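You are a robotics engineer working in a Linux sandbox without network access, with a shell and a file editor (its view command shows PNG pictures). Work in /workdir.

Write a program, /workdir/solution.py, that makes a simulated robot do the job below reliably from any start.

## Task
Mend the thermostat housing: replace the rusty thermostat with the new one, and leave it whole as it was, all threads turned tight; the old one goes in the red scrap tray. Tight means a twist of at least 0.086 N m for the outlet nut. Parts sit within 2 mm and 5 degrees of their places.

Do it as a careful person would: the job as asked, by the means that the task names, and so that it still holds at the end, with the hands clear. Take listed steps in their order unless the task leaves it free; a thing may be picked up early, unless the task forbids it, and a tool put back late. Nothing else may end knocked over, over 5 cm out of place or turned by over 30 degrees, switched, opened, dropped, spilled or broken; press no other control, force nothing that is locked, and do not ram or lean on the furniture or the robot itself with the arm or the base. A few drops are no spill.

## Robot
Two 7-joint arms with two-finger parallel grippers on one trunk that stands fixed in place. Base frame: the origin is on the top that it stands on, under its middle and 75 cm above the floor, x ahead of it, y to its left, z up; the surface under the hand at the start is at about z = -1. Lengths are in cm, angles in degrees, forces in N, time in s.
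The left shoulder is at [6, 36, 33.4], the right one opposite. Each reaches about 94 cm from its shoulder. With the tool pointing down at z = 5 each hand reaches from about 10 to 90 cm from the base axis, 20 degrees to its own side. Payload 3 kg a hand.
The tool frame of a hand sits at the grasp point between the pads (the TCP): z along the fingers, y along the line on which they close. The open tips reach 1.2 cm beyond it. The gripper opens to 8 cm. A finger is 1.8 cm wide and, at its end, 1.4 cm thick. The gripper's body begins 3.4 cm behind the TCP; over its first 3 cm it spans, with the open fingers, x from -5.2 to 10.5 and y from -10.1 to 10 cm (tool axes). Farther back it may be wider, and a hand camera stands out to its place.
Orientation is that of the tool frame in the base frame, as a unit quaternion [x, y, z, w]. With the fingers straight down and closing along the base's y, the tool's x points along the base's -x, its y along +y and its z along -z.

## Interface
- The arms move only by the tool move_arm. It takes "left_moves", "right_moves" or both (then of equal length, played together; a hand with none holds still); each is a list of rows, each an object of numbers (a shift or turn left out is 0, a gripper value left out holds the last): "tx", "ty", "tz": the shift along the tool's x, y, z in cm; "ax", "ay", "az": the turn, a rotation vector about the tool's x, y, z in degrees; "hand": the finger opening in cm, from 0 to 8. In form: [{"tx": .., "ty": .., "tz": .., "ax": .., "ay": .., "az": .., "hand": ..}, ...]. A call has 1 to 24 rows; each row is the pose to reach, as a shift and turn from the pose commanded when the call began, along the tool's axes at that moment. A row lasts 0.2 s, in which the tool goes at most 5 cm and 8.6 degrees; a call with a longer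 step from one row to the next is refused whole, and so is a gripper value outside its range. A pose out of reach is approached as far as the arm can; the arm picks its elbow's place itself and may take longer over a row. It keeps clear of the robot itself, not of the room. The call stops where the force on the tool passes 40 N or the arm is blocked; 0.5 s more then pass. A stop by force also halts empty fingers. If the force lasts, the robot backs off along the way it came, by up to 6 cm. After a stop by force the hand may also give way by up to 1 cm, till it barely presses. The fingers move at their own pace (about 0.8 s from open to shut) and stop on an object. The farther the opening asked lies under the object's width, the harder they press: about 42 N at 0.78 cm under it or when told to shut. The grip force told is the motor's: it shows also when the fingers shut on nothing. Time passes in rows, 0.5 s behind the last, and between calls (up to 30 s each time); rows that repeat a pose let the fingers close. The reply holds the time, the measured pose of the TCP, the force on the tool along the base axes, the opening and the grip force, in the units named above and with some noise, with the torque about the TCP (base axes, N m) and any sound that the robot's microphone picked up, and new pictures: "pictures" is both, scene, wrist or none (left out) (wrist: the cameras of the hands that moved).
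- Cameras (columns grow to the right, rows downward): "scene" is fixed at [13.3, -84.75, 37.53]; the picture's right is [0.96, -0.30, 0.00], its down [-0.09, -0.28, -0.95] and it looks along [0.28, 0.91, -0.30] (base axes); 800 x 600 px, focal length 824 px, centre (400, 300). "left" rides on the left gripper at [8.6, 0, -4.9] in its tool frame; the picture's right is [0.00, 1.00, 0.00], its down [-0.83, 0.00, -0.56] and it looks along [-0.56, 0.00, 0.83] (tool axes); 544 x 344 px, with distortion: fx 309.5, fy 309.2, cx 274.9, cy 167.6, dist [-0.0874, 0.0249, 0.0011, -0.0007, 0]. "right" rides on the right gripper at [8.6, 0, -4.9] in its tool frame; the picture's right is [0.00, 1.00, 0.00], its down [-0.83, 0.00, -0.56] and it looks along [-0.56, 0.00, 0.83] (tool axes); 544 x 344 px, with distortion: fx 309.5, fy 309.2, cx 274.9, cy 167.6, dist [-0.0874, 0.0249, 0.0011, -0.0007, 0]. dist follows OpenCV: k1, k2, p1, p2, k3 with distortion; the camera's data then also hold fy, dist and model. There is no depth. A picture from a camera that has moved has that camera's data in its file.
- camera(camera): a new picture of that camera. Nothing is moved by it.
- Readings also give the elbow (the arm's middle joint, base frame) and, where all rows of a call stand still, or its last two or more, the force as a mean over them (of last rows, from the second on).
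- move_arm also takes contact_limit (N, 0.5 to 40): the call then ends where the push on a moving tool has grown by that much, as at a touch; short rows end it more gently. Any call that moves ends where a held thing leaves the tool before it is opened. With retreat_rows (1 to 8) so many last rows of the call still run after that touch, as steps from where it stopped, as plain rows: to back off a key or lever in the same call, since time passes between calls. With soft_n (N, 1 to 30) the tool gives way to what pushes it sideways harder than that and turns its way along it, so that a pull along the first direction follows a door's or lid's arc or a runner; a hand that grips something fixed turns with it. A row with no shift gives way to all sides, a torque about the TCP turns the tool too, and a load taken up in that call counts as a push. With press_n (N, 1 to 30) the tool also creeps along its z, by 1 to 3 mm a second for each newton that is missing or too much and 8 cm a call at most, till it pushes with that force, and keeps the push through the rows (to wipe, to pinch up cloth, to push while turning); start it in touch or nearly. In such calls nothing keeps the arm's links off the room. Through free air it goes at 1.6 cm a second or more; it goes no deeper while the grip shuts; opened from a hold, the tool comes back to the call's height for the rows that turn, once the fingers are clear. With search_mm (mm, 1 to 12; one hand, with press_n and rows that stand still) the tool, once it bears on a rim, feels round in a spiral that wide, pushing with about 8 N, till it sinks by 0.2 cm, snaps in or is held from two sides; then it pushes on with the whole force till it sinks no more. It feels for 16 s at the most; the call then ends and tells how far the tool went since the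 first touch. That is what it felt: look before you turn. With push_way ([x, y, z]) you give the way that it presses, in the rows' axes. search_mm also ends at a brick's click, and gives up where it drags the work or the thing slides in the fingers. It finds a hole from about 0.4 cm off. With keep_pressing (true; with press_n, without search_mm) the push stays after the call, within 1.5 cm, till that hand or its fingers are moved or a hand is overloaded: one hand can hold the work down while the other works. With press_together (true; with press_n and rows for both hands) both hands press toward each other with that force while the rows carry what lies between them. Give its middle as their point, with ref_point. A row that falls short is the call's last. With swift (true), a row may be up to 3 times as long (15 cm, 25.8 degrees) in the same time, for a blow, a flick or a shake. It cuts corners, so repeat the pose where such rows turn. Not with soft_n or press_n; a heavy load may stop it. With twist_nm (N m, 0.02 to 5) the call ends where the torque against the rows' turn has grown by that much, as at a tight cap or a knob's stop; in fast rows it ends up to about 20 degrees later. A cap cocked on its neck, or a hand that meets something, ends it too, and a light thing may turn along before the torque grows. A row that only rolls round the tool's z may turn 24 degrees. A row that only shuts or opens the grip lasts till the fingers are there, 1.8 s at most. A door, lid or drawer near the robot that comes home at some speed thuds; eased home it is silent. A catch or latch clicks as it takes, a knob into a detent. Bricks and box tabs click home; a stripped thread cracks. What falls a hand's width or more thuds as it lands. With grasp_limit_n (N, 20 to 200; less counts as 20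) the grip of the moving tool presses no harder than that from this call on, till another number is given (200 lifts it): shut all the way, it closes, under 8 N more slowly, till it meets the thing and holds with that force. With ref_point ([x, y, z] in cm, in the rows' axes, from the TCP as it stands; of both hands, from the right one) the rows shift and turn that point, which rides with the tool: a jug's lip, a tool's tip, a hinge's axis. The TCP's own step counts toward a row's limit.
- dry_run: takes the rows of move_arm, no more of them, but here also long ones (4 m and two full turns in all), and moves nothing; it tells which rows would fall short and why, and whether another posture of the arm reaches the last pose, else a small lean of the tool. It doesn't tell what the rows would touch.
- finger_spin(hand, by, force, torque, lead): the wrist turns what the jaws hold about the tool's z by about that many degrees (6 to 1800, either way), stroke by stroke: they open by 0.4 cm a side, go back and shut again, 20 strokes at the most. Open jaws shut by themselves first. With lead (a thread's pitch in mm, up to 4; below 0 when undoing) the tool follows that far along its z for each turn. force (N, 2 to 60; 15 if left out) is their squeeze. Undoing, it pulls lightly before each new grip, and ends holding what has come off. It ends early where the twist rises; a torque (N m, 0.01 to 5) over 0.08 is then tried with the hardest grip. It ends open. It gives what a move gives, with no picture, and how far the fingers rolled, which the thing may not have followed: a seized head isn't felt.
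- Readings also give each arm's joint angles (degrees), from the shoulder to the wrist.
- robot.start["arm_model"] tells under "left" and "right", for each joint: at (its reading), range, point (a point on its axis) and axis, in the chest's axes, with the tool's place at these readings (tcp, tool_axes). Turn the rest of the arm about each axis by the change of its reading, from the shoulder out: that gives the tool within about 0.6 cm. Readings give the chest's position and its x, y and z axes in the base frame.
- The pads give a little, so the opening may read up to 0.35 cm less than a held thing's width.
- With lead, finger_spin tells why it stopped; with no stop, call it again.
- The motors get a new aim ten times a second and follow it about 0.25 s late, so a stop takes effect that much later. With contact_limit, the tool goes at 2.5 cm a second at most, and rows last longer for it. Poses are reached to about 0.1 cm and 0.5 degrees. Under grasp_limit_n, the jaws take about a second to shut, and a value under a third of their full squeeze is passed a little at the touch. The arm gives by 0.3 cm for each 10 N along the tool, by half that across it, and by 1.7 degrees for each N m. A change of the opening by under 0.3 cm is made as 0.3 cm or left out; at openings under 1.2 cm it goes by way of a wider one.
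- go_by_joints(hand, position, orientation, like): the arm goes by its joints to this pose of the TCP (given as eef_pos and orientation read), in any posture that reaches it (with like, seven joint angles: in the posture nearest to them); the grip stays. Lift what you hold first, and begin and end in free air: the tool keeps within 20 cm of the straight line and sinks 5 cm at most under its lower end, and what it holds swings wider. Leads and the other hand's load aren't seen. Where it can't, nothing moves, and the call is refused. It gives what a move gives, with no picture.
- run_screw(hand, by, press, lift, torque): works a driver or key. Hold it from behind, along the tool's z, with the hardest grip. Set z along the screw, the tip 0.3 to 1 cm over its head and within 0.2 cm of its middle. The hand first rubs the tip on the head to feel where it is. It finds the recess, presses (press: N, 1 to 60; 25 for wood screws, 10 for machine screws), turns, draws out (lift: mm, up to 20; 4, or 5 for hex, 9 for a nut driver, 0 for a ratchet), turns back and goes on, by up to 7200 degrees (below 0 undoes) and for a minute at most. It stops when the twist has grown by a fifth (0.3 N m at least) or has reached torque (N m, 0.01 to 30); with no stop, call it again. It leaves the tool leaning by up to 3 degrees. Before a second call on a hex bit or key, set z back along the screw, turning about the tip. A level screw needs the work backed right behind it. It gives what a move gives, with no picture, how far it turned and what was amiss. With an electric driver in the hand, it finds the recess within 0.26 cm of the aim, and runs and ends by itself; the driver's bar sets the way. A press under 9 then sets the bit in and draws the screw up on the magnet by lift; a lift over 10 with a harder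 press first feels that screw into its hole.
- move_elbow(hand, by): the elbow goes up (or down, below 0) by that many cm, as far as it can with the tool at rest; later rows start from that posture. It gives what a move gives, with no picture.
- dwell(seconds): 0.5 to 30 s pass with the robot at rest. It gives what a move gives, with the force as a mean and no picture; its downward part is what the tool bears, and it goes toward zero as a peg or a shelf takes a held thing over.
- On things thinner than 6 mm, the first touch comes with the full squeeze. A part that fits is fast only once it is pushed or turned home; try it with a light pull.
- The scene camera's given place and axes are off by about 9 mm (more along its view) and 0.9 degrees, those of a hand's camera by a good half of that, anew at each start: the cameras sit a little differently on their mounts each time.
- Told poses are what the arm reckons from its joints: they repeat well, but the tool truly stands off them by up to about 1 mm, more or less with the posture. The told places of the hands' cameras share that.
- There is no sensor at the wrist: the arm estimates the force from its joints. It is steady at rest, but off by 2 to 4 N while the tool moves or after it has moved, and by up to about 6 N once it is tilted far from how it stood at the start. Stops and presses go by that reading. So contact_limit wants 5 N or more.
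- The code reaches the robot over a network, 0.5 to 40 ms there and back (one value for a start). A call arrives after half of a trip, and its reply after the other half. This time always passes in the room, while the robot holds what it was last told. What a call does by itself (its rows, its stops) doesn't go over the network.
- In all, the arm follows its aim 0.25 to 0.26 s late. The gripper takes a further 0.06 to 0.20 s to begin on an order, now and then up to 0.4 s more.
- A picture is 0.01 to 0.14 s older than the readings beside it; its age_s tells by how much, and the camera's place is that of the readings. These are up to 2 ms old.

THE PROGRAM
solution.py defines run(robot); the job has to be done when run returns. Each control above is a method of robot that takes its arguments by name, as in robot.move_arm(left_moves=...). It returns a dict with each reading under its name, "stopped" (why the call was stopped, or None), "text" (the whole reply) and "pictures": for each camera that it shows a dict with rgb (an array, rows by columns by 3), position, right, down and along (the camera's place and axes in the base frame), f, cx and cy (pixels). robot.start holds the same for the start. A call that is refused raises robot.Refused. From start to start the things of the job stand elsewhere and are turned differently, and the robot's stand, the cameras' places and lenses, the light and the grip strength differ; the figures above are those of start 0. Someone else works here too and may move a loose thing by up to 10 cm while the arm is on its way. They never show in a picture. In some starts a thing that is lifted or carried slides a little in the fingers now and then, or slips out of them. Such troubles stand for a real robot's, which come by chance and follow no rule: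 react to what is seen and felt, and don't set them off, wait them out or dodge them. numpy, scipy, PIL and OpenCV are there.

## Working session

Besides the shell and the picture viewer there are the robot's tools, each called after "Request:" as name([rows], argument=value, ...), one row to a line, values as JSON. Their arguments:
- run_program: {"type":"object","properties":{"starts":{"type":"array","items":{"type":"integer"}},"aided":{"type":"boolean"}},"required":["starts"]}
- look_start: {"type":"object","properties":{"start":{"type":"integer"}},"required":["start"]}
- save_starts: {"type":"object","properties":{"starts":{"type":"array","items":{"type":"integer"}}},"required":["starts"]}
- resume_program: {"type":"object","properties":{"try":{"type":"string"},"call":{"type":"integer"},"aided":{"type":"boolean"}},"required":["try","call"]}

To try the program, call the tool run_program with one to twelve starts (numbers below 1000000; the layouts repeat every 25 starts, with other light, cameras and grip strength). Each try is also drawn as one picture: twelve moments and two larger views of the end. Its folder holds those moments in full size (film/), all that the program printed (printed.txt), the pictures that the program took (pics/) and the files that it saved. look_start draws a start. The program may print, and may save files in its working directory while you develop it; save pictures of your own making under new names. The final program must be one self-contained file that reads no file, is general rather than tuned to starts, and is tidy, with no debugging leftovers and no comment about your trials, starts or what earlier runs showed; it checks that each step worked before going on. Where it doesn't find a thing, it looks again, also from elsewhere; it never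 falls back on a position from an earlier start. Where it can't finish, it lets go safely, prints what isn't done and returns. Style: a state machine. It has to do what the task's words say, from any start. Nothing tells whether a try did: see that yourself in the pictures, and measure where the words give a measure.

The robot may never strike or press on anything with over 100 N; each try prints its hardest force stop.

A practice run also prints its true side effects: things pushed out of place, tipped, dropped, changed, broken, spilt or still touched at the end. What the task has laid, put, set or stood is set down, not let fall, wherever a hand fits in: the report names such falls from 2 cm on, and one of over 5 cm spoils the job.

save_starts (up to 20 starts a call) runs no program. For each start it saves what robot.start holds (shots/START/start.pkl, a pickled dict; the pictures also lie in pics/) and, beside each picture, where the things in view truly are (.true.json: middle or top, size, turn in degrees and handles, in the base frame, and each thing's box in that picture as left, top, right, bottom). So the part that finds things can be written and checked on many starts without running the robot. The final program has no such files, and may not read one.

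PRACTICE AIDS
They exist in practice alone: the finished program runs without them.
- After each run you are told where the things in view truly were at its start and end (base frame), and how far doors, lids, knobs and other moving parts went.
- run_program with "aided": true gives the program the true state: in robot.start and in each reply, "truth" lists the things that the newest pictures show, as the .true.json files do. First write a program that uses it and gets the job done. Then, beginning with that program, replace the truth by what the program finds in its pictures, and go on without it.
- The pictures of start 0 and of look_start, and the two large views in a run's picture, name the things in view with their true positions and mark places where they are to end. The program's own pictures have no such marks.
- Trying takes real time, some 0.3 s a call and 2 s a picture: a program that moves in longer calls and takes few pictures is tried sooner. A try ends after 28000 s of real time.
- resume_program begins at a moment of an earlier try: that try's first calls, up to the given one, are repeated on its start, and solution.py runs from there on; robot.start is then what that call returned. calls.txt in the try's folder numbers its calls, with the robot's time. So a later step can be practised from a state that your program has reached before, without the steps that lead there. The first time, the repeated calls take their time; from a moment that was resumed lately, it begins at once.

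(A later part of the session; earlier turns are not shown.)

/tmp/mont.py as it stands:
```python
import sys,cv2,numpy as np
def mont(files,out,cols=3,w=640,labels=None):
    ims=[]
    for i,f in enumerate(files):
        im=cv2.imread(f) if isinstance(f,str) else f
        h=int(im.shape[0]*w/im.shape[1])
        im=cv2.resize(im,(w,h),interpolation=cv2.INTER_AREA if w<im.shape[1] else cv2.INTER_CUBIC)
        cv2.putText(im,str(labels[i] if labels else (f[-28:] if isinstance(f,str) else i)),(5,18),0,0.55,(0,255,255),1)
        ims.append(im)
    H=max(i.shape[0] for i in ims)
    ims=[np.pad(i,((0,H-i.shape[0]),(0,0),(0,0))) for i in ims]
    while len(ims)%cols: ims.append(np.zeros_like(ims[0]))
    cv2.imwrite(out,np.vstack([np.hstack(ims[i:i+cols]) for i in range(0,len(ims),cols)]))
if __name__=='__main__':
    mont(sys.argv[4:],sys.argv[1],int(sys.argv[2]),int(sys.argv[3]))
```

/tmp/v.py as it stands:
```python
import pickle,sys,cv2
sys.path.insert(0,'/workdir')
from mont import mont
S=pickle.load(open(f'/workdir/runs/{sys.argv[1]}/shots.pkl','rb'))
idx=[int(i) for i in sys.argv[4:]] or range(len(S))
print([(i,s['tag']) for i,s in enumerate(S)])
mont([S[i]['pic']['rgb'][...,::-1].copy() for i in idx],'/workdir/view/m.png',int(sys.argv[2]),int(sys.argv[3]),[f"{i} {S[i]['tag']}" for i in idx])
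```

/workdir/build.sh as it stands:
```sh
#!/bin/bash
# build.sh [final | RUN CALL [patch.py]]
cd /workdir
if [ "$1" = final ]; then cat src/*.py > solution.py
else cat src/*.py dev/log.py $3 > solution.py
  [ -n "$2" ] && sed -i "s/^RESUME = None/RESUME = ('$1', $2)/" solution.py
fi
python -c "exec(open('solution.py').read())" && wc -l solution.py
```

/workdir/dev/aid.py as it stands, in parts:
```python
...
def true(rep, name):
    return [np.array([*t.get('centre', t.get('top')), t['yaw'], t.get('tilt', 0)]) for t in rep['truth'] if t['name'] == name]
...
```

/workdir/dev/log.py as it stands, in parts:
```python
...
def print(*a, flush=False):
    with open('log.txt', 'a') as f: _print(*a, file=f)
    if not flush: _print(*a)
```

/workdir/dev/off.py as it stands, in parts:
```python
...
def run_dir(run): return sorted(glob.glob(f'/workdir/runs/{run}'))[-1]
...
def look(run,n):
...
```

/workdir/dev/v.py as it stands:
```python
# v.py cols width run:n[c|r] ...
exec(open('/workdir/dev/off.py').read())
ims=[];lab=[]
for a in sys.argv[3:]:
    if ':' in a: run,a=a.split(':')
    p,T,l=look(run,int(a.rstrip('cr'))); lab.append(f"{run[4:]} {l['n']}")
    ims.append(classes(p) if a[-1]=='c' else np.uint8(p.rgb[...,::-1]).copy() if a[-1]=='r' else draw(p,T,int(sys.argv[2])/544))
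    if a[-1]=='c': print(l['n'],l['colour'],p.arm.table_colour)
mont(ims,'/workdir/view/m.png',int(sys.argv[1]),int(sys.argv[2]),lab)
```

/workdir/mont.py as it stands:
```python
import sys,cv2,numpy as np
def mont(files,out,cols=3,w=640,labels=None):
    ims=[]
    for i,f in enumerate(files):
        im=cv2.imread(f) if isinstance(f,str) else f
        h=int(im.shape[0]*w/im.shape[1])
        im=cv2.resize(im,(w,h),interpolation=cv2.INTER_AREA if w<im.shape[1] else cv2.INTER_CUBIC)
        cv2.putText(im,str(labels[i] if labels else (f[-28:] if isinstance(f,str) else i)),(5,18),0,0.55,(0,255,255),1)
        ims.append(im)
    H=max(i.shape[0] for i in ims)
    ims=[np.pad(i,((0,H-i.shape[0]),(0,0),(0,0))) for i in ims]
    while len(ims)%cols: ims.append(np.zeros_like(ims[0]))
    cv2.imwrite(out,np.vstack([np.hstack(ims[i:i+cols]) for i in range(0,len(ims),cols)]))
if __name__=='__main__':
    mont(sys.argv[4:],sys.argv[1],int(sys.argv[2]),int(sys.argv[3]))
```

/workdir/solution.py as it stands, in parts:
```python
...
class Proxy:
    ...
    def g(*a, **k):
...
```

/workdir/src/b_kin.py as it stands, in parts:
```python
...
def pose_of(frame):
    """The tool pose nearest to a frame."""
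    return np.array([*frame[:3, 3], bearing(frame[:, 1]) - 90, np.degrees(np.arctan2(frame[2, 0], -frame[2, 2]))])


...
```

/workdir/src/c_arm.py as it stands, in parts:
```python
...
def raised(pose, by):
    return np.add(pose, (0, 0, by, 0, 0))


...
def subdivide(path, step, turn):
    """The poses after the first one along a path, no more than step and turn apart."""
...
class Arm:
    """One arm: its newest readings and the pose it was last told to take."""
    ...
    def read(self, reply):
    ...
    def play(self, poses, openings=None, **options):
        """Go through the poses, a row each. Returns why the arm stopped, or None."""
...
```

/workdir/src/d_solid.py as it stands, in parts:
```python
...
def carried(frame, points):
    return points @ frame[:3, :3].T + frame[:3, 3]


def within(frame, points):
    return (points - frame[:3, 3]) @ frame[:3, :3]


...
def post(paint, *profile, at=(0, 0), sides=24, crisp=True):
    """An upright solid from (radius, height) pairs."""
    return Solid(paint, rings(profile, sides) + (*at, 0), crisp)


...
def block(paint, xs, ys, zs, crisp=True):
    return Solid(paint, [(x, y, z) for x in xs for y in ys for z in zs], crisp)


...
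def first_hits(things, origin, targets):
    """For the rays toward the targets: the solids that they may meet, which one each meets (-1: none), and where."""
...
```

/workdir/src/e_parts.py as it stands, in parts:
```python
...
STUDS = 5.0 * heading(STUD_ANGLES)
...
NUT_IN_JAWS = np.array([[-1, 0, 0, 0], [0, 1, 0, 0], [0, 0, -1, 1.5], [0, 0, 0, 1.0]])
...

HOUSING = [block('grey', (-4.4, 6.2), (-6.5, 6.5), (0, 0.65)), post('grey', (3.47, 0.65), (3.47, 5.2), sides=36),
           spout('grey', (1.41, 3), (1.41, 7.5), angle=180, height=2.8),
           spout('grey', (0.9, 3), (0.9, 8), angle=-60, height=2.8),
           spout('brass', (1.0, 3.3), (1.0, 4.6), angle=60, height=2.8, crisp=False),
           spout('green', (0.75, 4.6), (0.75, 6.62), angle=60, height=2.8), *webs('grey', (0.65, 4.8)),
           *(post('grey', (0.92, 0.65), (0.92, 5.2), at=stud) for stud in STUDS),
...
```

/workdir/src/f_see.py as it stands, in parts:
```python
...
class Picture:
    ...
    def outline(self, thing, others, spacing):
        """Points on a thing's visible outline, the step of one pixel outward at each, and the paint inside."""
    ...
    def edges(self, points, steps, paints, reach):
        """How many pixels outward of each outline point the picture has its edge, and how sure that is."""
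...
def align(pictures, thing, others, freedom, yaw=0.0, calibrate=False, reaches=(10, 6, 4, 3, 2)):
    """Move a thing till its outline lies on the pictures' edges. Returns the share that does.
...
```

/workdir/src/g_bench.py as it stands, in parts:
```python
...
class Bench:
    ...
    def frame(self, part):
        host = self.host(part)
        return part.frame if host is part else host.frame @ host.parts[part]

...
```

View /workdir/view/m.png

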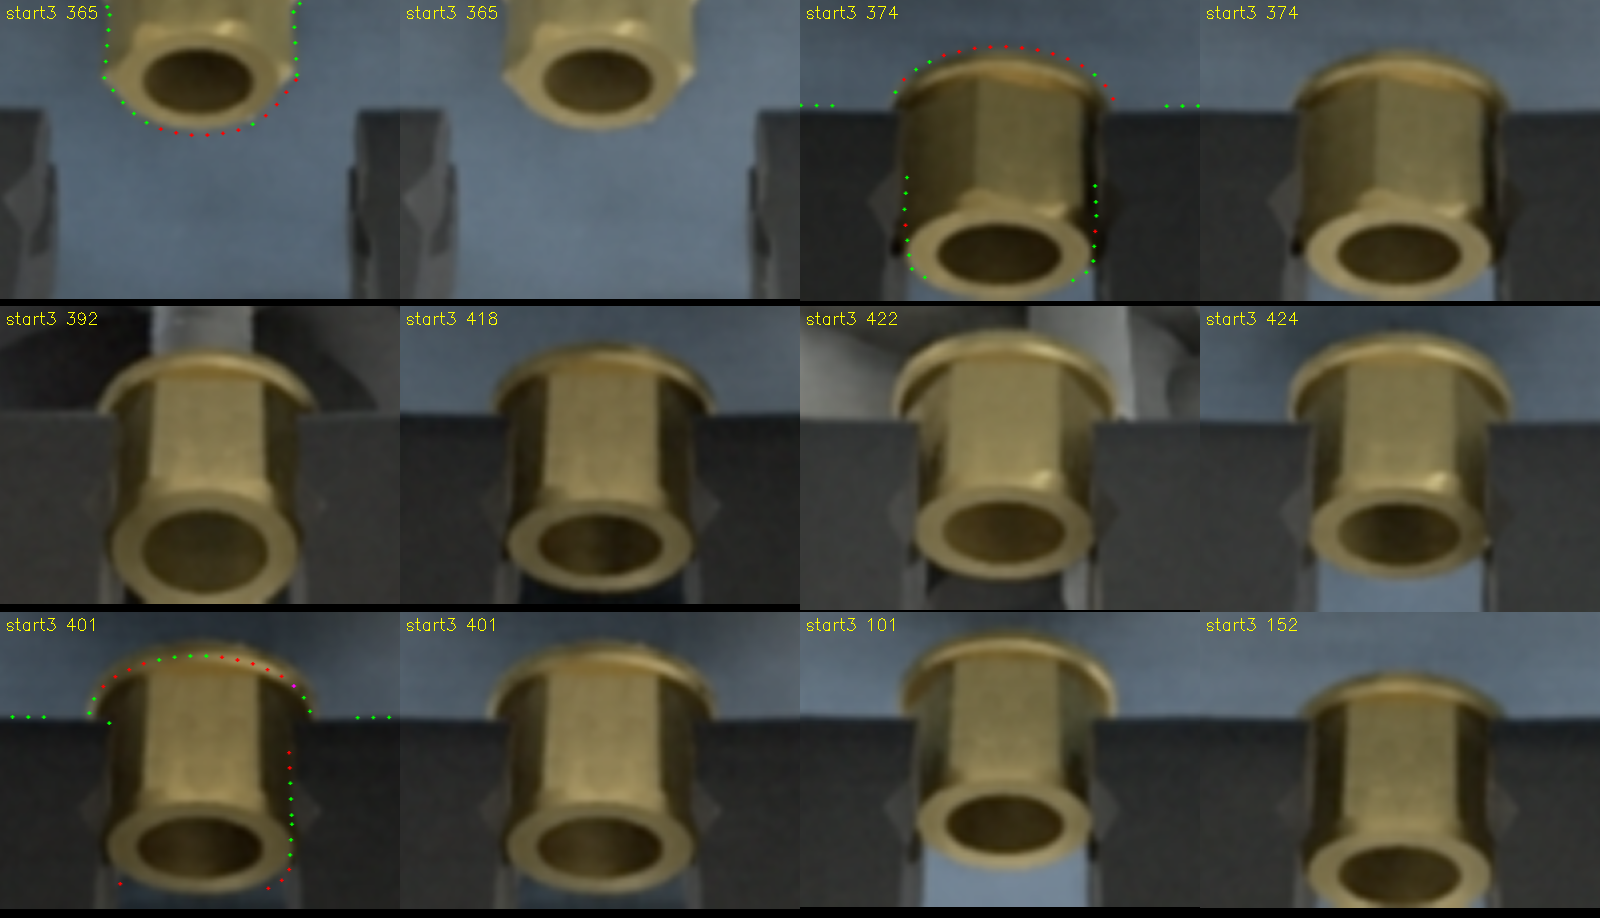

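```bash
cd /workdir && for s in 3 0 1 15; do echo start $s; grep "check_hold" runs/021_start$s/log.txt | grep -v "outlet 0\|rusty" | cut -c1-150 | sed 's/check_hold//; s/hold \[0.  0.  1.5\]//'; done
```

```text
start 3
  45     53    housing 0.92 gap 3.25 fit [ 0.04 -0.04  9.93] [ 0.1 -0.3  0.1] hold [ 0.04  0.   10.02] err [ 0.01  0.04 -0.02] -0.6 tilt 0
  50     56    housing 0.91 gap 3.25 fit [ 0.06 -0.04 10.02] [ 0.1 -0.2  0.1] hold [ 0.04  0.   10.02] err [-0.02  0.    0.07] -0.6 tilt 0
  96    193    nut 0.94 gap 1.25 fit [-0.08  0.01  1.49] [ 0.2  1.1 -0. ]  err [0.11 0.13 0.06] 0.2 tilt 0
 101    201    nut 1.0 gap 1.22 fit [-0.07  0.04  1.82] [-0.1  5.5  0. ]  err [ 0.1  -0.07  0.34] -0.0 tilt 1
 147    336    nut 0.39 gap 1.25 fit [-0.05  0.05  1.42] [-0.2  0.2  0.2]  err [ 0.13 -0.02  0.01] 0.4 tilt 0
 152    344    nut 0.96 gap 1.25 fit [-0.08  0.01  1.44] [-0.   0.3 -0.1]  err [ 0.09 -0.03  0.05] 0.1 tilt 0
 202    486    nut 1.0 gap 1.25 fit [-0.03  0.02  1.51] [-0.2  0.6  0.2]  err [-0.05  0.01  0.02] 0.2 tilt 0
 207    492    nut 0.91 gap 1.25 fit [-0.05 -0.07  1.46] [ 0.9  1.3 -0. ]  err [0.03 0.05 0.05] 0.2 tilt 0
 306    591    new thermostat 0.77 gap 1.97 fit [ 0.02 -0.    4.33] [-0.2  1.  -0.2] hold [-0.    0.    4.33] err [ 0.02 -0.07  0.06] -0.1 t
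 313    603    new thermostat 0.79 gap 1.99 fit [0.06 0.02 4.41] [-0.4  0.9  0.2] hold [-0.    0.    4.33] err [0.01 0.1  0.1 ] -0.3 tilt 1
 316    605    new thermostat 0.46 gap 1.99 fit [-0.01  0.01  4.36] [-0.4  0.3  0.3] hold [-0.    0.    4.33] err [-0.01  0.01  0.16] -0.3 t
start 0
  74    166    nut 0.98 gap 1.24 fit [ 0.02 -0.02  1.49] [-0.6 -0.2  0. ]  err [-0.09  0.07 -0.03] 0.7 tilt 0
  79    175    nut 0.98 gap 1.24 fit [-0.06  0.02  1.57] [0.5 2.6 0.2]  err [-0.1   0.06 -0.07] 0.6 tilt 1
 125    308    nut 0.66 gap 1.24 fit [-0.05  0.03  1.47] [1.3 0.2 0.1]  err [-0.01 -0.04 -0.03] -0.2 tilt 0
 131    321    nut 1.0 gap 1.24 fit [-0.13 -0.    1.41] [-0.9  1.1  0.1]  err [-0.17  0.09 -0.06] -0.2 tilt 1
 177    458    nut 0.47 gap 1.24 fit [-0.02  0.04  1.47] [ 0.3 -0.   0. ]  err [-0.11 -0.01 -0.1 ] -0.1 tilt 0
 182    468    nut 0.98 gap 1.24 fit [-0.11 -0.    1.53] [0.2 3.  0.1]  err [-0.23  0.05 -0.07] -0.2 tilt 0
start 1
  76    171    nut 1.0 gap 1.23 fit [-0.    0.01  1.47] [-0.4  0.2  0.1]  err [-0.04  0.01 -0.02] 0.5 tilt 0
  81    178    nut 0.74 gap 1.23 fit [-0.04  0.03  1.51] [-0.8  1.5  0.1]  err [-0.06 -0.07 -0.02] -0.2 tilt 0
 129    317    nut 1.0 gap 1.23 fit [-0.09  0.05  1.41] [0.1 0.5 0.1]  err [ 0.03 -0.01 -0.04] 0.6 tilt 0
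 135    330    nut 1.0 gap 1.21 fit [-0.06 -0.02  1.71] [ 0.5  2.8 -0.1]  err [-0.03  0.    0.24] -0.2 tilt 1
 181    469    nut 0.95 gap 1.23 fit [-0.07 -0.02  1.49] [-0.1  0.5 -0.1]  err [ 0.02 -0.04 -0.09] -1.5 tilt 0
 186    478    nut 1.0 gap 1.23 fit [-0.13  0.    1.51] [-0.2  2.8  0.1]  err [-0.05 -0.01 -0.07] -1.5 tilt 1
start 15
  50     69    housing 0.88 gap 3.18 fit [-0.19  0.02  9.98] [-0.3 -0.8 -0.2] hold [-0.09  0.   10.01] err [ 0.01  0.   -0.02] -0.4 tilt 0
  55     72    housing 0.9 gap 3.11 fit [ 0.97  0.06 10.13] [-0.6  6.2 -4.5] hold [-0.09  0.   10.01] err [ 0.11 -0.56  0.22] -4.4 tilt 6
 103    211    nut 0.91 gap 1.23 fit [0.02 0.05 1.54] [ 0.3  0.2 -0. ]  err [-0.08  0.01  0.05] 0.0 tilt 1
 108    221    nut 0.94 gap 1.23 fit [-0.07 -0.04  1.54] [-1.   2.5 -0. ]  err [-0.03  0.02  0.03] -0.1 tilt 0
 155    357    nut 1.0 gap 1.23 fit [-0.02  0.    1.46] [-0.2  0.4  0. ]  err [-0.05  0.04 -0.07] -0.4 tilt 0
 160    365    nut 0.97 gap 1.23 fit [-0.08 -0.    1.5 ] [-1.1  1.6  0. ]  err [-0.03  0.05 -0.01] -0.4 tilt 0
 211    504    nut 0.52 gap 1.23 fit [-0.03  0.04  1.46] [ 0.4 -0.1  0. ]  err [ 0.01  0.07 -0.01] -0.2 tilt 0
 216    514    nut 0.97 gap 1.23 fit [-0.09  0.    1.47] [-0.8  2.4  0. ]  err [-0.11 -0.01  0.01] -0.6 tilt 0
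```

```bash
cd /workdir && head -3 runs/022_start3/calls.txt; tail -18 runs/022_start3/calls.txt; tail -12 runs/022_start3/log.txt | cut -c1-200; cat > dev/p2.py <<'E'
def run(robot):
    a = Arm(robot, 'right')
    p = a.pose.copy()
    def show(t): print(t, a.position, a.force, a.gap, a.reply['stopped'], [ (t['centre'], t.get('tilt')) for t in a.reply.get('truth', []) if 'nut' in t['name']][:1])
    show('start')
    for k in range(1, 10):
        a.play([raised(p, -0.08 * k)]); show(k)
    a.play([p] * 2); show('up')
    a.play([raised(p, -0.144 * k) for k in range(1, 6)]); show('fast')
E
./build.sh "" "" dev/p2.py
```

```text
1 1.0 s move_arm
2 3.3 s move_arm
3 3.3 s camera
422 718.5 s camera
423 723.7 s move_arm
424 723.7 s camera
425 725.3 s move_arm
426 726.7 s dry_run
427 728.0 s move_arm
428 729.3 s move_arm
429 729.3 s camera
430 733.5 s move_arm
431 733.5 s camera
432 734.8 s move_arm
433 735.5 s move_arm
434 736.4 s move_arm
435 737.7 s move_arm
436 737.7 s camera
437 739.1 s move_arm
438 742.0 s move_arm
439 743.3 s go_by_joints
 425    725     !! move_arm stops so far: 2, the hardest at 40 N | stopped in row 5 (right hand): the force on the tool passed its limit at 40 N (the readings are from after the stop); the commanded p
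 425    725    TROUBLE in move the right arm stopped: stopped in row 5 (right hand): the force on the tool passed its limit at 40 N (the readings are from after the stop); the commanded pose is now th
FIT_NUT: the right arm stopped: stopped in row 5 (right hand): the force on the tool passed its limit at 40 N (the readings are from after the stop); the commanded pose is now the measured one
 425    725  recover ========= cpu 6
 425    725  give_up ========= cpu 6
 428    729   approach right [  31.99   -3.98   10.53 -247.67   -0.05] cost r5 r20 q [ 46.   5.   5. 154.  -1.  21. -60.]
 429    729   check_hold nut 1.0 gap 1.22 fit [-0.01  0.04  1.72] [ 0.1 -0.5  0. ] hold [0.03 0.   1.56]  err [-0.02  0.1   0.11] 0.2 tilt 0
 431    734   check_hold nut 1.0 gap 1.22 fit [-0.02  0.04  1.74] [0.1 3.2 0. ] hold [0.03 0.   1.56] SLID err [-0.08  0.12  0.02] 0.2 tilt 0
 432    735   move [ 0.04 -0.01  0.12] F [-0.6  0.8  3.8] 1.22
 436    738   sees nut True 0.92 [32.04 -4.05 -0.67] 112.0 err [-0.06  0.05 -0.02] -0.0 tilt 0
Not done: fit nut, tighten nut, put back, inspect
 439    743  END
1624 solution.py
```

Request:
resume_program(try="022_start3", call=424, aided=true)

```text
start 3: the program ran to its end; ended at 732 s after 11 calls; force stops 1, the hardest at 40 N; side effects: th nut0 is still touched; picture: runs/023_start3/film.png
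truly, at the start (base frame, cm): thermostat housing middle [11.6, 15.7, 3.5], turned -48.0 degrees; new thermostat middle [16.4, -3.9, 1.4], turned -3.0 degrees; water outlet middle [12.7, 17.3, 7.5], turned -48.0 degrees; outlet nut middle [15.5, 19.8, 7.0], turned -48.0 degrees; outlet nut middle [12.8, 11.6, 7.0], turned -48.0 degrees; scrap top [25.7, 36.3, -0.3], turned -96.0 degrees; leaflet middle [51.0, 16.9, 12.6], turned -84.0 degrees; red scrap tray middle [25.7, 36.3, 0.8], turned -96.0 degrees
truly, at the end (base frame, cm): thermostat housing middle [23.1, 10.3, 3.5], turned -43.0 degrees; water outlet middle [24.0, 12.0, 7.5], turned -43.0 degrees; outlet nut middle [30.1, -4.1, -0.1], turned 142.0 degrees; outlet nut middle [24.8, -9.0, -0.1], turned 81.0 degrees; outlet nut middle [34.2, -10.0, -0.1], turned 83.0 degrees; rusty thermostat middle [25.5, 33.6, 1.8], turned -27.0 degrees; scrap top [25.7, 36.3, -0.3], turned -96.0 degrees; leaflet middle [51.0, 16.9, 12.6], turned -84.0 degrees; red scrap tray middle [25.7, 36.3, 0.8], turned -96.0 degrees
start [30.01 -4.04  1.59] [0.3 1.  2.2] 1.25 None [([30.0, -4.1, 0.6], 0)]
1 [30.04 -3.95  1.52] [0.2 0.  1.5] 1.25 None [([30.1, -4.0, 0.5], 0)]
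2 [30.05 -3.96  1.51] [-0.5  0.5  1.7] 1.25 None [([30.1, -4.0, 0.5], 0)]
3 [30.07 -3.95  1.41] [1.3 0.8 1.5] 1.25 None [([30.1, -4.0, 0.4], 0)]
4 [30.07 -3.93  1.32] [0.5 0.  1.5] 1.25 None [([30.1, -4.0, 0.3], 0)]
5 [30.05 -3.92  1.2 ] [1.8 0.3 2.2] 1.25 None [([30.1, -4.0, 0.2], 0)]
6 [30.05 -3.92  1.21] [1.8 0.4 2.2] 1.25 None [([30.1, -4.0, 0.2], 0)]
7 [30.04 -3.95  1.1 ] [ 1.5 -0.2  2. ] 1.25 None [([30.1, -4.0, 0.1], 0)]
8 [30.03 -3.98  0.95] [0.9 0.2 2.6] 1.25 None [([30.1, -4.1, -0.1], 0)]
9 [30.04 -3.97  0.91] [1.2 0.6 1.7] 1.25 None [([30.1, -4.0, -0.1], 0)]
up [30.02 -3.98  1.61] [0.2 0.2 0.1] 1.25 None [([30.1, -4.1, 0.6], 0)]
fast [30.04 -3.99  0.96] [0.5 0.6 2.3] 1.25 None [([30.1, -4.1, -0.1], 0)]
```

```bash
cd /workdir && cat > dev/p2.py <<'E'
def run(robot):
    a = Arm(robot, 'right')
    p = a.pose.copy()
    def show(*t): print(*t, a.position, a.force, a.gap, a.reply['stopped'] and a.reply['stopped'][:90])
    for depth, step in ((0.9, 0.05), (0.9, 0.15), (0.95, 0.15), (1.0, 0.15), (1.0, 0.2), (1.0, 0.3), (1.1, 0.15), (1.1, 0.4), (1.3, 0.15)):
        a.play(subdivide([p, raised(p, -depth)], step, 7)); show(depth, step)
        a.play([p] * 2)
E
./build.sh "" "" dev/p2.py
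```

```text
1622 solution.py
```

Request:
resume_program(try="022_start3", call=424, aided=true)

```text
start 3: the program ran to its end; ended at 750 s after 18 calls; force stops 0; side effects: th nut0 is still touched; picture: runs/024_start3/film.png
truly, at the start (base frame, cm): thermostat housing middle [11.6, 15.7, 3.5], turned -48.0 degrees; new thermostat middle [16.4, -3.9, 1.4], turned -3.0 degrees; water outlet middle [12.7, 17.3, 7.5], turned -48.0 degrees; outlet nut middle [15.5, 19.8, 7.0], turned -48.0 degrees; outlet nut middle [12.8, 11.6, 7.0], turned -48.0 degrees; scrap top [25.7, 36.3, -0.3], turned -96.0 degrees; leaflet middle [51.0, 16.9, 12.6], turned -84.0 degrees; red scrap tray middle [25.7, 36.3, 0.8], turned -96.0 degrees
truly, at the end (base frame, cm): thermostat housing middle [23.1, 10.3, 3.5], turned -43.0 degrees; water outlet middle [24.0, 12.0, 7.5], turned -43.0 degrees; outlet nut middle [30.1, -4.1, 0.7], turned 142.0 degrees; outlet nut middle [24.8, -9.0, -0.1], turned 81.0 degrees; outlet nut middle [34.2, -10.0, -0.1], turned 83.0 degrees; rusty thermostat middle [25.5, 33.6, 1.8], turned -27.0 degrees; scrap top [25.7, 36.3, -0.3], turned -96.0 degrees; leaflet middle [51.0, 16.9, 12.6], turned -84.0 degrees; red scrap tray middle [25.7, 36.3, 0.8], turned -96.0 degrees
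0.9 0.05 [30.04 -3.97  0.9 ] [ 0.  -0.6  4.8] 1.25 None
0.9 0.15 [30.05 -4.    0.86] [ 1.  -0.1  4.4] 1.25 None
0.95 0.15 [30.01 -3.99  0.86] [-0.7 -2.   7.9] 1.25 None
1.0 0.15 [30.03 -4.    0.87] [-0.7 -0.4  7.8] 1.25 None
1.0 0.2 [30.03 -3.99  0.85] [-0.4 -1.5  9.6] 1.25 None
1.0 0.3 [30.02 -4.03  0.84] [-0.5 -0.2  7. ] 1.25 None
1.1 0.15 [30.   -3.99  0.83] [-1.  -1.6 12.7] 1.25 None
1.1 0.4 [30.06 -3.96  0.83] [-0.4 -1.6 10.3] 1.25 None
1.3 0.15 [30.06 -3.97  0.8 ] [-1.2 -2.4 13.8] 1.25 None
```

```bash
cd /workdir && cat > dev/p2.py <<'E'
def run(robot):
    a = Arm(robot, 'right')
    p = a.pose.copy()
    def show(*t):
        r = robot.camera(camera='right')
        print(*t, a.position, a.force, a.gap, a.reply['stopped'] and a.reply['stopped'][:90], [(t['centre'], t['yaw'], t.get('tilt')) for t in r.get('truth', []) if ('nut' in t['name'] and t['centre'][2] > 3) or 'hous' in t['name']])
    show('start')
    for k in range(1, 9):
        a.play([raised(p, -0.085 * k)]); show(k)
        if a.reply['stopped']: print(a.reply['text'][-400:]); break
E
./build.sh "" "" dev/p2.py
```

```text
1625 solution.py
```

Request:
resume_program(try="022_start3", call=394, aided=true)

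```text
start 3: the program ran to its end; ended at 692 s after 17 calls; force stops 0; side effects: th nut0 is still touched; picture: runs/025_start3/film.png
truly, at the start (base frame, cm): thermostat housing middle [11.6, 15.7, 3.5], turned -48.0 degrees; new thermostat middle [16.4, -3.9, 1.4], turned -3.0 degrees; water outlet middle [12.7, 17.3, 7.5], turned -48.0 degrees; outlet nut middle [15.5, 19.8, 7.0], turned -48.0 degrees; outlet nut middle [12.8, 11.6, 7.0], turned -48.0 degrees; scrap top [25.7, 36.3, -0.3], turned -96.0 degrees; leaflet middle [51.0, 16.9, 12.6], turned -84.0 degrees; red scrap tray middle [25.7, 36.3, 0.8], turned -96.0 degrees
truly, at the end (base frame, cm): thermostat housing middle [23.0, 10.3, 3.5], turned -44.0 degrees; water outlet middle [24.0, 12.0, 7.5], turned -44.0 degrees; outlet nut middle [26.6, 14.7, 7.8], turned -98.0 degrees; outlet nut middle [24.8, -9.0, -0.1], turned 81.0 degrees; outlet nut middle [34.2, -10.0, -0.1], turned 83.0 degrees; rusty thermostat middle [25.5, 33.6, 1.8], turned -27.0 degrees; scrap top [25.7, 36.3, -0.3], turned -96.0 degrees; red scrap tray middle [25.7, 36.3, 0.8], turned -96.0 degrees; leaflet middle [51.0, 16.9, 12.6], turned -84.0 degrees
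start [26.6  14.55  9.37] [ 1.9 -0.9  0. ] 1.25 None [([22.8, 10.1, 3.5], -44.0, 0), ([26.6, 14.6, 8.4], -100.0, 11)]
1 [26.58 14.56  9.36] [0.8 0.2 0.4] 1.25 None [([22.8, 10.1, 3.5], -44.0, 0), ([26.6, 14.6, 8.4], -100.0, 11)]
2 [26.57 14.58  9.2 ] [0.7 0.5 0.8] 1.25 None [([22.8, 10.1, 3.5], -44.0, 0), ([26.6, 14.6, 8.3], -100.0, 11)]
3 [26.58 14.58  9.11] [-0.3  0.7  1.3] 1.25 None [([22.8, 10.1, 3.5], -44.0, 0), ([26.6, 14.6, 8.2], -100.0, 11)]
4 [26.58 14.56  8.99] [0.3 0.3 1.7] 1.25 None [([22.8, 10.1, 3.5], -44.0, 0), ([26.6, 14.6, 8.0], -100.0, 11)]
5 [26.58 14.56  9.  ] [0.4 0.3 1.7] 1.25 None [([22.8, 10.1, 3.5], -44.0, 0), ([26.6, 14.6, 8.1], -100.0, 11)]
6 [26.55 14.59  8.86] [-0.3  0.7  1.8] 1.25 None [([23.0, 10.3, 3.5], -44.0, 0), ([26.6, 14.7, 7.9], -98.0, 5)]
7 [26.6  14.59  8.79] [-1.4  0.5  2.7] 1.25 None [([23.0, 10.3, 3.5], -44.0, 0), ([26.6, 14.7, 7.8], -98.0, 0)]
8 [26.6  14.59  8.79] [-0.3 -0.4  4. ] 1.25 None [([23.0, 10.3, 3.5], -44.0, 0), ([26.6, 14.7, 7.8], -98.0, 0)]
```

```bash
cd /workdir && export OMP_NUM_THREADS=1 OPENBLAS_NUM_THREADS=1; cat > /tmp/t6.py <<'E'
exec(open('/workdir/dev/off.py').read())
import re
for run in sys.argv[1:]:
    lines=open(run_dir(run)+'/log.txt').read().split('\n')
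    for i,l in enumerate(lines):
        if 'grasp nut' in l and 'sees housing' in lines[i+1]:
            n=int(lines[i+1].split()[0]); o=f'{run} {n:4d}'
            for m in (n,n+2):
                p,T,L=look(run,m); H=next(t for t in T if t.name=='housing'); nut=T[-1]; yaw=pose_of(p.arm.frame)[3]
                nut.frame=p.arm.frame@NUT_IN_JAWS
                s=align([p],H,[t for t in T if t is not H],(.7,.7,0,0,0,5))
                s2=align([p],nut,[],(.3,.1,0,0,0,0),yaw)
                st=min(STUDS,key=lambda q:np.linalg.norm(within(H.frame,nut.place)[:2]-q))
                stud=within(p.arm.frame,carried(H.frame,np.array([*st,8])))
                o+=f' | {s:.2f} {s2:.2f} nut {within(p.arm.frame,nut.place)[:2]} nut-stud {(within(p.arm.frame,nut.place)-stud)[:2]} z {within(H.frame,nut.place)[2]:.2f}'
            print(o)
E
python /tmp/t6.py 021_start0 021_start1 021_start3 021_start4 021_start15
```

```text
021_start0   72 | 0.48 0.98 nut [0.02 0.01] nut-stud [0.27 0.04] z 7.96 | 0.51 1.00 nut [ 0.01 -0.03] nut-stud [0.21 0.  ] z 8.95
021_start0  123 | 0.87 0.00 nut [-0. -0.] nut-stud [0.13 0.02] z 7.97 | 0.76 0.65 nut [-0.11  0.03] nut-stud [-0.03  0.02] z 8.95
021_start0  175 | 0.72 0.00 nut [-0. -0.] nut-stud [-0.03 -0.04] z 7.91 | 0.82 0.45 nut [-0.07  0.03] nut-stud [-0.02 -0.01] z 8.88
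021_start1   74 | 0.52 1.00 nut [-0.08  0.02] nut-stud [0.2  0.06] z 7.92 | 0.56 1.00 nut [-0.05  0.01] nut-stud [ 0.2  -0.02] z 8.92
021_start1  127 | 0.86 0.00 nut [-0. -0.] nut-stud [0.07 0.01] z 7.98 | 0.88 1.00 nut [-0.14  0.02] nut-stud [-0.01  0.01] z 9.00
021_start1  179 | 0.88 0.40 nut [-0.1  -0.02] nut-stud [-0.08 -0.06] z 7.92 | 0.89 0.97 nut [-0.09 -0.01] nut-stud [-0.08 -0.1 ] z 8.95
021_start3   94 | 0.62 1.00 nut [-0.14 -0.02] nut-stud [-0.03  0.01] z 7.97 | 0.62 0.94 nut [-0.11  0.  ] nut-stud [-0.02  0.01] z 8.98
021_start3  145 | 0.86 0.00 nut [-0. -0.] nut-stud [0.08 0.01] z 7.91 | 0.89 0.44 nut [-0.05 -0.03] nut-stud [ 0.02 -0.03] z 8.93
021_start3  200 | 0.63 1.00 nut [-0.12  0.  ] nut-stud [-0.07 -0.03] z 7.95 | 0.68 0.97 nut [-0.03  0.02] nut-stud [-0.07 -0.06] z 9.04
021_start4   70 | 0.52 1.00 nut [ 0.14 -0.01] nut-stud [0.31 0.05] z 8.01 | 0.55 1.00 nut [0.14 0.  ] nut-stud [0.3  0.06] z 8.98
021_start15  101 | 0.63 0.89 nut [0.08 0.03] nut-stud [-0.01  0.  ] z 7.97 | 0.65 0.89 nut [0.07 0.05] nut-stud [-0.01 -0.02] z 8.97
021_start15  153 | 0.79 0.95 nut [-0.05  0.01] nut-stud [-0.08 -0.01] z 7.95 | 0.82 0.97 nut [-0.09 -0.01] nut-stud [-0.08 -0.04] z 8.95
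021_start15  209 | 0.85 0.00 nut [0. 0.] nut-stud [0.06 0.02] z 7.94 | 0.88 0.53 nut [-0.11  0.03] nut-stud [-0.03  0.04] z 8.91
```

```bash
cd /workdir && export OMP_NUM_THREADS=1 OPENBLAS_NUM_THREADS=1; grep "sees housing" runs/021_start0/log.txt | sed -n 4,13p | cut -c1-150;  python dev/v.py 2 800 021_start0:72 123 175 021_start3:94
```

```text
  35     41   sees housing True 0.66 [21.26 -6.19 -1.03] 3.88 err [-0.04  0.04 -0.03] -0.1 tilt 0
  37     42   sees housing True 0.61 [21.22 -6.2  -1.03] 3.96 err [-0.08  0.03 -0.03] -0.0 tilt 0
  72    165   sees housing True 0.48 [21.02 -6.33 -1.03] 5.23 err [-0.37 -0.01 -0.03] 0.2 tilt 0
  88    183   sees housing True 0.92 [21.37 -6.3  -1.03] 5.12 err [-0.02  0.02 -0.03] 0.1 tilt 0
  90    184   sees housing True 0.67 [21.26 -6.3  -1.03] 5.07 err [-0.13  0.02 -0.03] 0.1 tilt 0
 123    307   sees housing True 0.87 [21.29 -6.1  -1.03] 6.26 err [-0.09  0.1  -0.03] 0.3 tilt 0
 140    332   sees housing True 0.88 [21.31 -6.24 -1.03] 6.25 err [-0.07 -0.03 -0.03] 0.2 tilt 0
 142    334   sees housing True 0.68 [21.3  -6.21 -1.03] 6.22 err [-0.08 -0.   -0.03] 0.2 tilt 0
 175    457   sees housing True 0.72 [21.29 -6.2  -1.03] 6.67 err [-0.09  0.   -0.03] -0.3 tilt 0
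 191    476   sees housing True 0.92 [21.31 -6.22 -1.03] 6.61 err [-0.06 -0.02 -0.03] -0.4 tilt 0
```

View /workdir/view/m.png

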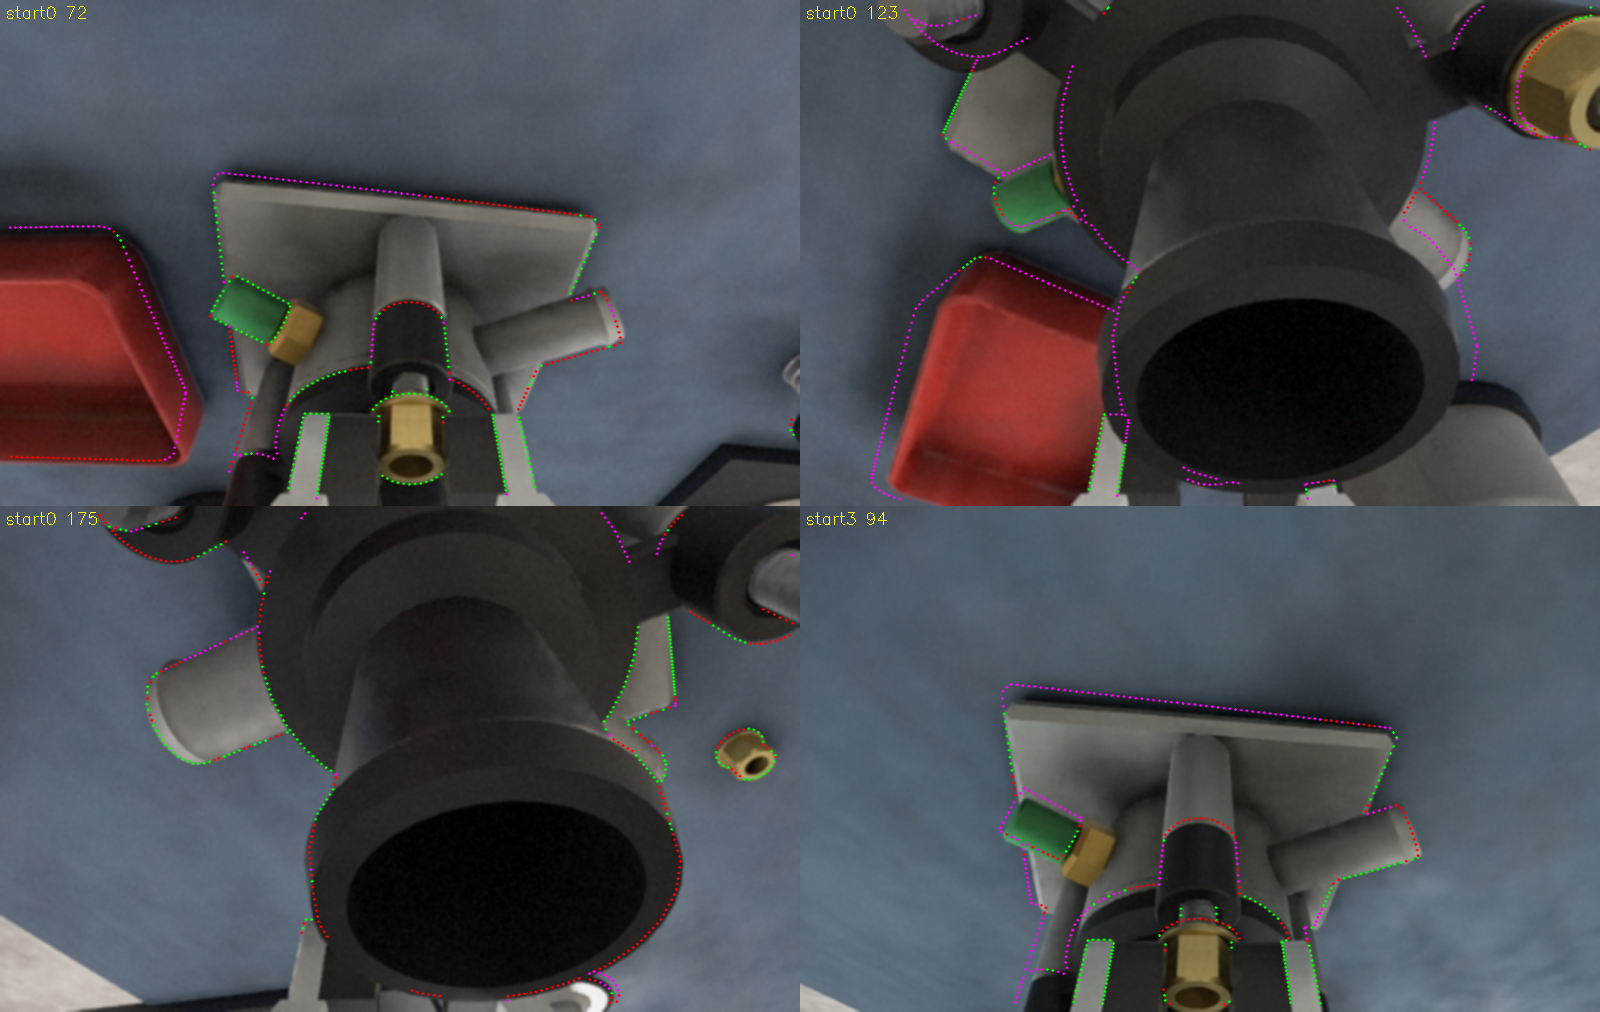

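```bash
cd /workdir && export OMP_NUM_THREADS=1 OPENBLAS_NUM_THREADS=1; cat > /tmp/t7.py <<'E'
exec(open('/workdir/dev/off.py').read())
from collections import defaultdict
E=defaultdict(list); R=[];M=[]
for run in sys.argv[1:]:
    ns=sorted({int(l.split()[0]) for l in open(run_dir(run)+'/log.txt') if 'sees housing True' in l})[3:]
    for n in ns:
        p,T,L=look(run,n); H=next(t for t in T if t.name=='housing'); O=[t for t in T if t is not H]
        HOUSING[0].crisp=False
        s=align([p],H,O,(.7,.7,0,0,0,5))
        HOUSING[0].crisp=True
        if s<0.6: continue
        pts,st,pa=p.outline(H,O+[p.fingers],4); m,su=p.edges(pts,st,pa,7)
        loc=within(H.frame,pts); g=(st/(st**2).sum(1,keepdims=True))@H.frame[:3,:3]
        for l,gi,mi,si in zip(loc,g,m,su):
            on=[abs(l[i//2]-v)<1e-3 for i,v in enumerate((-4.4,6.2,-6.5,6.5,0,.65))]
            if sum(on)==2 and si>.3 and l[2]<.66:
                R.append([o*gi[i//2] for i,o in enumerate(on)]); M.append(mi)
                E[tuple(np.flatnonzero(on))].append((mi/np.linalg.norm(gi),*(gi/np.linalg.norm(gi))))
R,M=np.array(R),np.array(M); w=np.ones(len(M))
for _ in range(10):
    x=np.linalg.lstsq(R*w[:,None],M*w,rcond=None)[0]; w=1/(1+((M-R@x)/1.5)**2)
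print(x, np.median(abs(M)), np.median(abs(M-R@x)))
for k,v in sorted(E.items()): v=np.array(v); print([int(a) for a in k],len(v),np.percentile(v[:,0],[15,50,85]),v[:,1:].mean(0))
E
python /tmp/t7.py 021_start0 021_start1 021_start3 021_start4 021_start15; python - <<'E'
import json
for t in json.load(open('/workdir/shots/0/pics/000_scene.true.json')): print({k:v for k,v in t.items() if k!='box'}) if 'hous' in t['name'] else 0
E
```

```text
[-0.11  0.01 -0.   -0.    0.61 -0.  ] 0.8905519768595695 0.2920985200179912
[0, 2] 22 [-0.19 -0.09  0.02] [-0.5  -0.69  0.  ]
[0, 3] 18 [-0.16 -0.09  0.02] [-0.85  0.36  0.  ]
[0, 4] 422 [-0.05  0.    0.04] [-0.98 -0.   -0.2 ]
[0, 5] 477 [0.06 0.1  0.11] [-0.93  0.    0.21]
[1, 2] 33 [-0.32 -0.23 -0.2 ] [ 0.65 -0.73  0.  ]
[1, 3] 36 [-0.3  -0.24 -0.18] [0.52 0.8  0.  ]
[1, 4] 1045 [-0.3  -0.24 -0.15] [ 0.91 -0.   -0.39]
[1, 5] 940 [-0.02  0.    0.04] [0.91 0.   0.35]
[2, 4] 498 [-0.22 -0.04 -0.01] [ 0.   -0.98 -0.13]
[2, 5] 726 [-0.02  0.    0.02] [-0.   -0.9   0.39]
[3, 4] 433 [-0.22 -0.08 -0.05] [-0.    0.98 -0.17]
[3, 5] 738 [-0.03  0.    0.03] [0.   0.88 0.46]Traceback (most recent call last):
  File "<stdin>", line 2, in <module>
TypeError: string indices must be integers, not 'str'
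```

```bash
cd /workdir && export OMP_NUM_THREADS=1 OPENBLAS_NUM_THREADS=1; cat > /tmp/sub.py <<'E'
import os; os.chdir('/workdir')
def sub(f,a,b,n=1):
    s=open(f).read(); assert s.count(a)>=1,(f,a); open(f,'w').write(s.replace(a,b) if n==0 else s.replace(a,b,n))
def cut(f,a,b,new):
    s=open(f).read(); i=s.index(a); j=s.index(b,i+1) if b else len(s); open(f,'w').write(s[:i]+new+s[j:])
E
python - <<'E'
exec(open('/tmp/sub.py').read())
sub('src/e_parts.py',"HOUSING = [block('grey', (-4.4, 6.2), (-6.5, 6.5), (0, 0.65)), post(","HOUSING = [block('black', (-4.4, 6.1), (-6.4, 6.4), (0, 0.6), crisp=False),\n           block('grey', (-4.5, 6.2), (-6.5, 6.5), (0.6, 0.65)), post(")
E
cat > /tmp/t8.py <<'E'
exec(open('/workdir/dev/off.py').read())
from collections import defaultdict
E=defaultdict(list); S=[]
for run in sys.argv[1:]:
    ns=sorted({int(l.split()[0]) for l in open(run_dir(run)+'/log.txt') if 'sees housing True' in l})[3:]
    for n in ns:
        p,T,L=look(run,n); H=next(t for t in T if t.name=='housing'); O=[t for t in T if t is not H]
        s=align([p],H,O,(.7,.7,0,0,0,5)); S.append(s)
        pts,st,pa=p.outline(H,O+[p.fingers],4); m,su=p.edges(pts,st,pa,6)
        _,met,_=first_hits([H],p.frame[:3,3],pts-.5*st)
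        for k,mi,si,s1,l in zip(met,m,su,st,within(H.frame,pts)):
            so=H.solids[k]; c=so.centre
            end=''
            if abs(c[2]-2.8)<.01 and np.hypot(*c[:2])>3.9: end='end' if l[:2]@c[:2]>(so.corners[:,:2]@c[:2]).max()-.01 else 'side'
            E[(so.paint,round(float(np.hypot(*c[:2])),1),round(float(c[2]),1),end)].append((mi*np.linalg.norm(s1),si))
print(np.percentile(S,[0,5,25,50]))
for k,v in sorted(E.items()):
    v=np.array(v); g=v[:,1]>.3
    if g.sum()>30: print(k,len(v),round(g.mean(),2),np.percentile(v[g,0],[10,50,90]))
E
python /tmp/t8.py 021_start0 021_start1 021_start3 021_start4 021_start15; python /tmp/t6.py 021_start0 021_start1 021_start3 021_start4 021_start15
```

```text
[0.65 0.74 0.83 0.86]
('black', 0.0, 5.5, '') 2864 0.76 [-0.01  0.    0.03]
('black', 0.0, 6.3, '') 40 0.95 [-0.06 -0.04  0.01]
('black', 0.0, 8.8, '') 255 0.91 [-0.11 -0.02  0.01]
('black', 0.0, 10.9, '') 1850 0.98 [-0.01  0.01  0.04]
('black', 5.0, 6.2, '') 2887 0.75 [-0.02  0.    0.03]
('brass', 5.0, 7.3, '') 688 0.99 [-0.04 -0.01  0.03]
('brass', 5.0, 8.1, '') 688 0.99 [-0.06  0.    0.08]
('brown', 0.0, 5.8, '') 239 0.26 [0.08 0.12 0.2 ]
('green', 5.6, 2.8, 'end') 386 1.0 [-0.04 -0.    0.07]
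('green', 5.6, 2.8, 'side') 987 1.0 [-0.05 -0.01  0.01]
('grey', 0.0, 2.9, '') 272 1.0 [-0.02  0.    0.08]
('grey', 0.8, 0.6, '') 4940 0.97 [-0.02  0.    0.02]
('grey', 5.0, 2.9, '') 828 0.86 [-0.08  0.01  0.05]
('grey', 5.0, 7.2, '') 1239 0.84 [-0.04  0.    0.04]
('grey', 5.2, 2.8, 'end') 809 0.99 [-0.04 -0.01  0.01]
('grey', 5.2, 2.8, 'side') 1254 0.86 [-0.08 -0.    0.06]
('grey', 5.5, 2.8, 'end') 429 0.94 [-0.01  0.    0.03]
('grey', 5.5, 2.8, 'side') 623 0.94 [-0.03  0.01  0.1 ]
021_start0   72 | 0.85 0.98 nut [0.02 0.01] nut-stud [-0.04  0.01] z 7.96 | 0.85 1.00 nut [ 0.01 -0.03] nut-stud [-0.08 -0.03] z 8.95
021_start0  123 | 0.87 0.00 nut [-0. -0.] nut-stud [0.13 0.02] z 7.97 | 0.77 0.65 nut [-0.11  0.03] nut-stud [-0.03  0.01] z 8.95
021_start0  175 | 0.74 0.00 nut [-0. -0.] nut-stud [-0.03 -0.03] z 7.91 | 0.84 0.45 nut [-0.07  0.03] nut-stud [-0.02 -0.01] z 8.88
021_start1   74 | 0.83 1.00 nut [-0.08  0.02] nut-stud [-0.1   0.02] z 7.92 | 0.83 1.00 nut [-0.05  0.01] nut-stud [-0.08 -0.06] z 8.92
021_start1  127 | 0.86 0.00 nut [-0. -0.] nut-stud [0.07 0.01] z 7.98 | 0.89 1.00 nut [-0.14  0.02] nut-stud [-0.01  0.01] z 9.00
021_start1  179 | 0.90 0.40 nut [-0.1  -0.02] nut-stud [-0.08 -0.06] z 7.92 | 0.91 0.97 nut [-0.09 -0.01] nut-stud [-0.08 -0.1 ] z 8.95
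021_start3   94 | 0.86 1.00 nut [-0.14 -0.02] nut-stud [-0.02  0.01] z 7.97 | 0.83 0.94 nut [-0.11  0.  ] nut-stud [-0.02  0.01] z 8.98
021_start3  145 | 0.86 0.00 nut [-0. -0.] nut-stud [0.08 0.02] z 7.91 | 0.90 0.44 nut [-0.05 -0.03] nut-stud [ 0.02 -0.03] z 8.93
021_start3  200 | 0.82 1.00 nut [-0.12  0.  ] nut-stud [-0.07 -0.  ] z 7.95 | 0.81 0.97 nut [-0.03  0.02] nut-stud [-0.06 -0.03] z 9.04
021_start4   70 | 0.81 1.00 nut [ 0.14 -0.01] nut-stud [ 0.01 -0.01] z 8.01 | 0.83 1.00 nut [0.14 0.  ] nut-stud [ 0.02 -0.02] z 8.98
021_start15  101 | 0.86 0.89 nut [0.08 0.03] nut-stud [-0.01  0.  ] z 7.97 | 0.86 0.89 nut [0.07 0.05] nut-stud [-0.02 -0.02] z 8.97
021_start15  153 | 0.93 0.95 nut [-0.05  0.01] nut-stud [-0.08 -0.01] z 7.95 | 0.94 0.97 nut [-0.09 -0.01] nut-stud [-0.08 -0.04] z 8.95
021_start15  209 | 0.85 0.00 nut [0. 0.] nut-stud [0.06 0.02] z 7.94 | 0.88 0.53 nut [-0.11  0.03] nut-stud [-0.03  0.04] z 8.91
```

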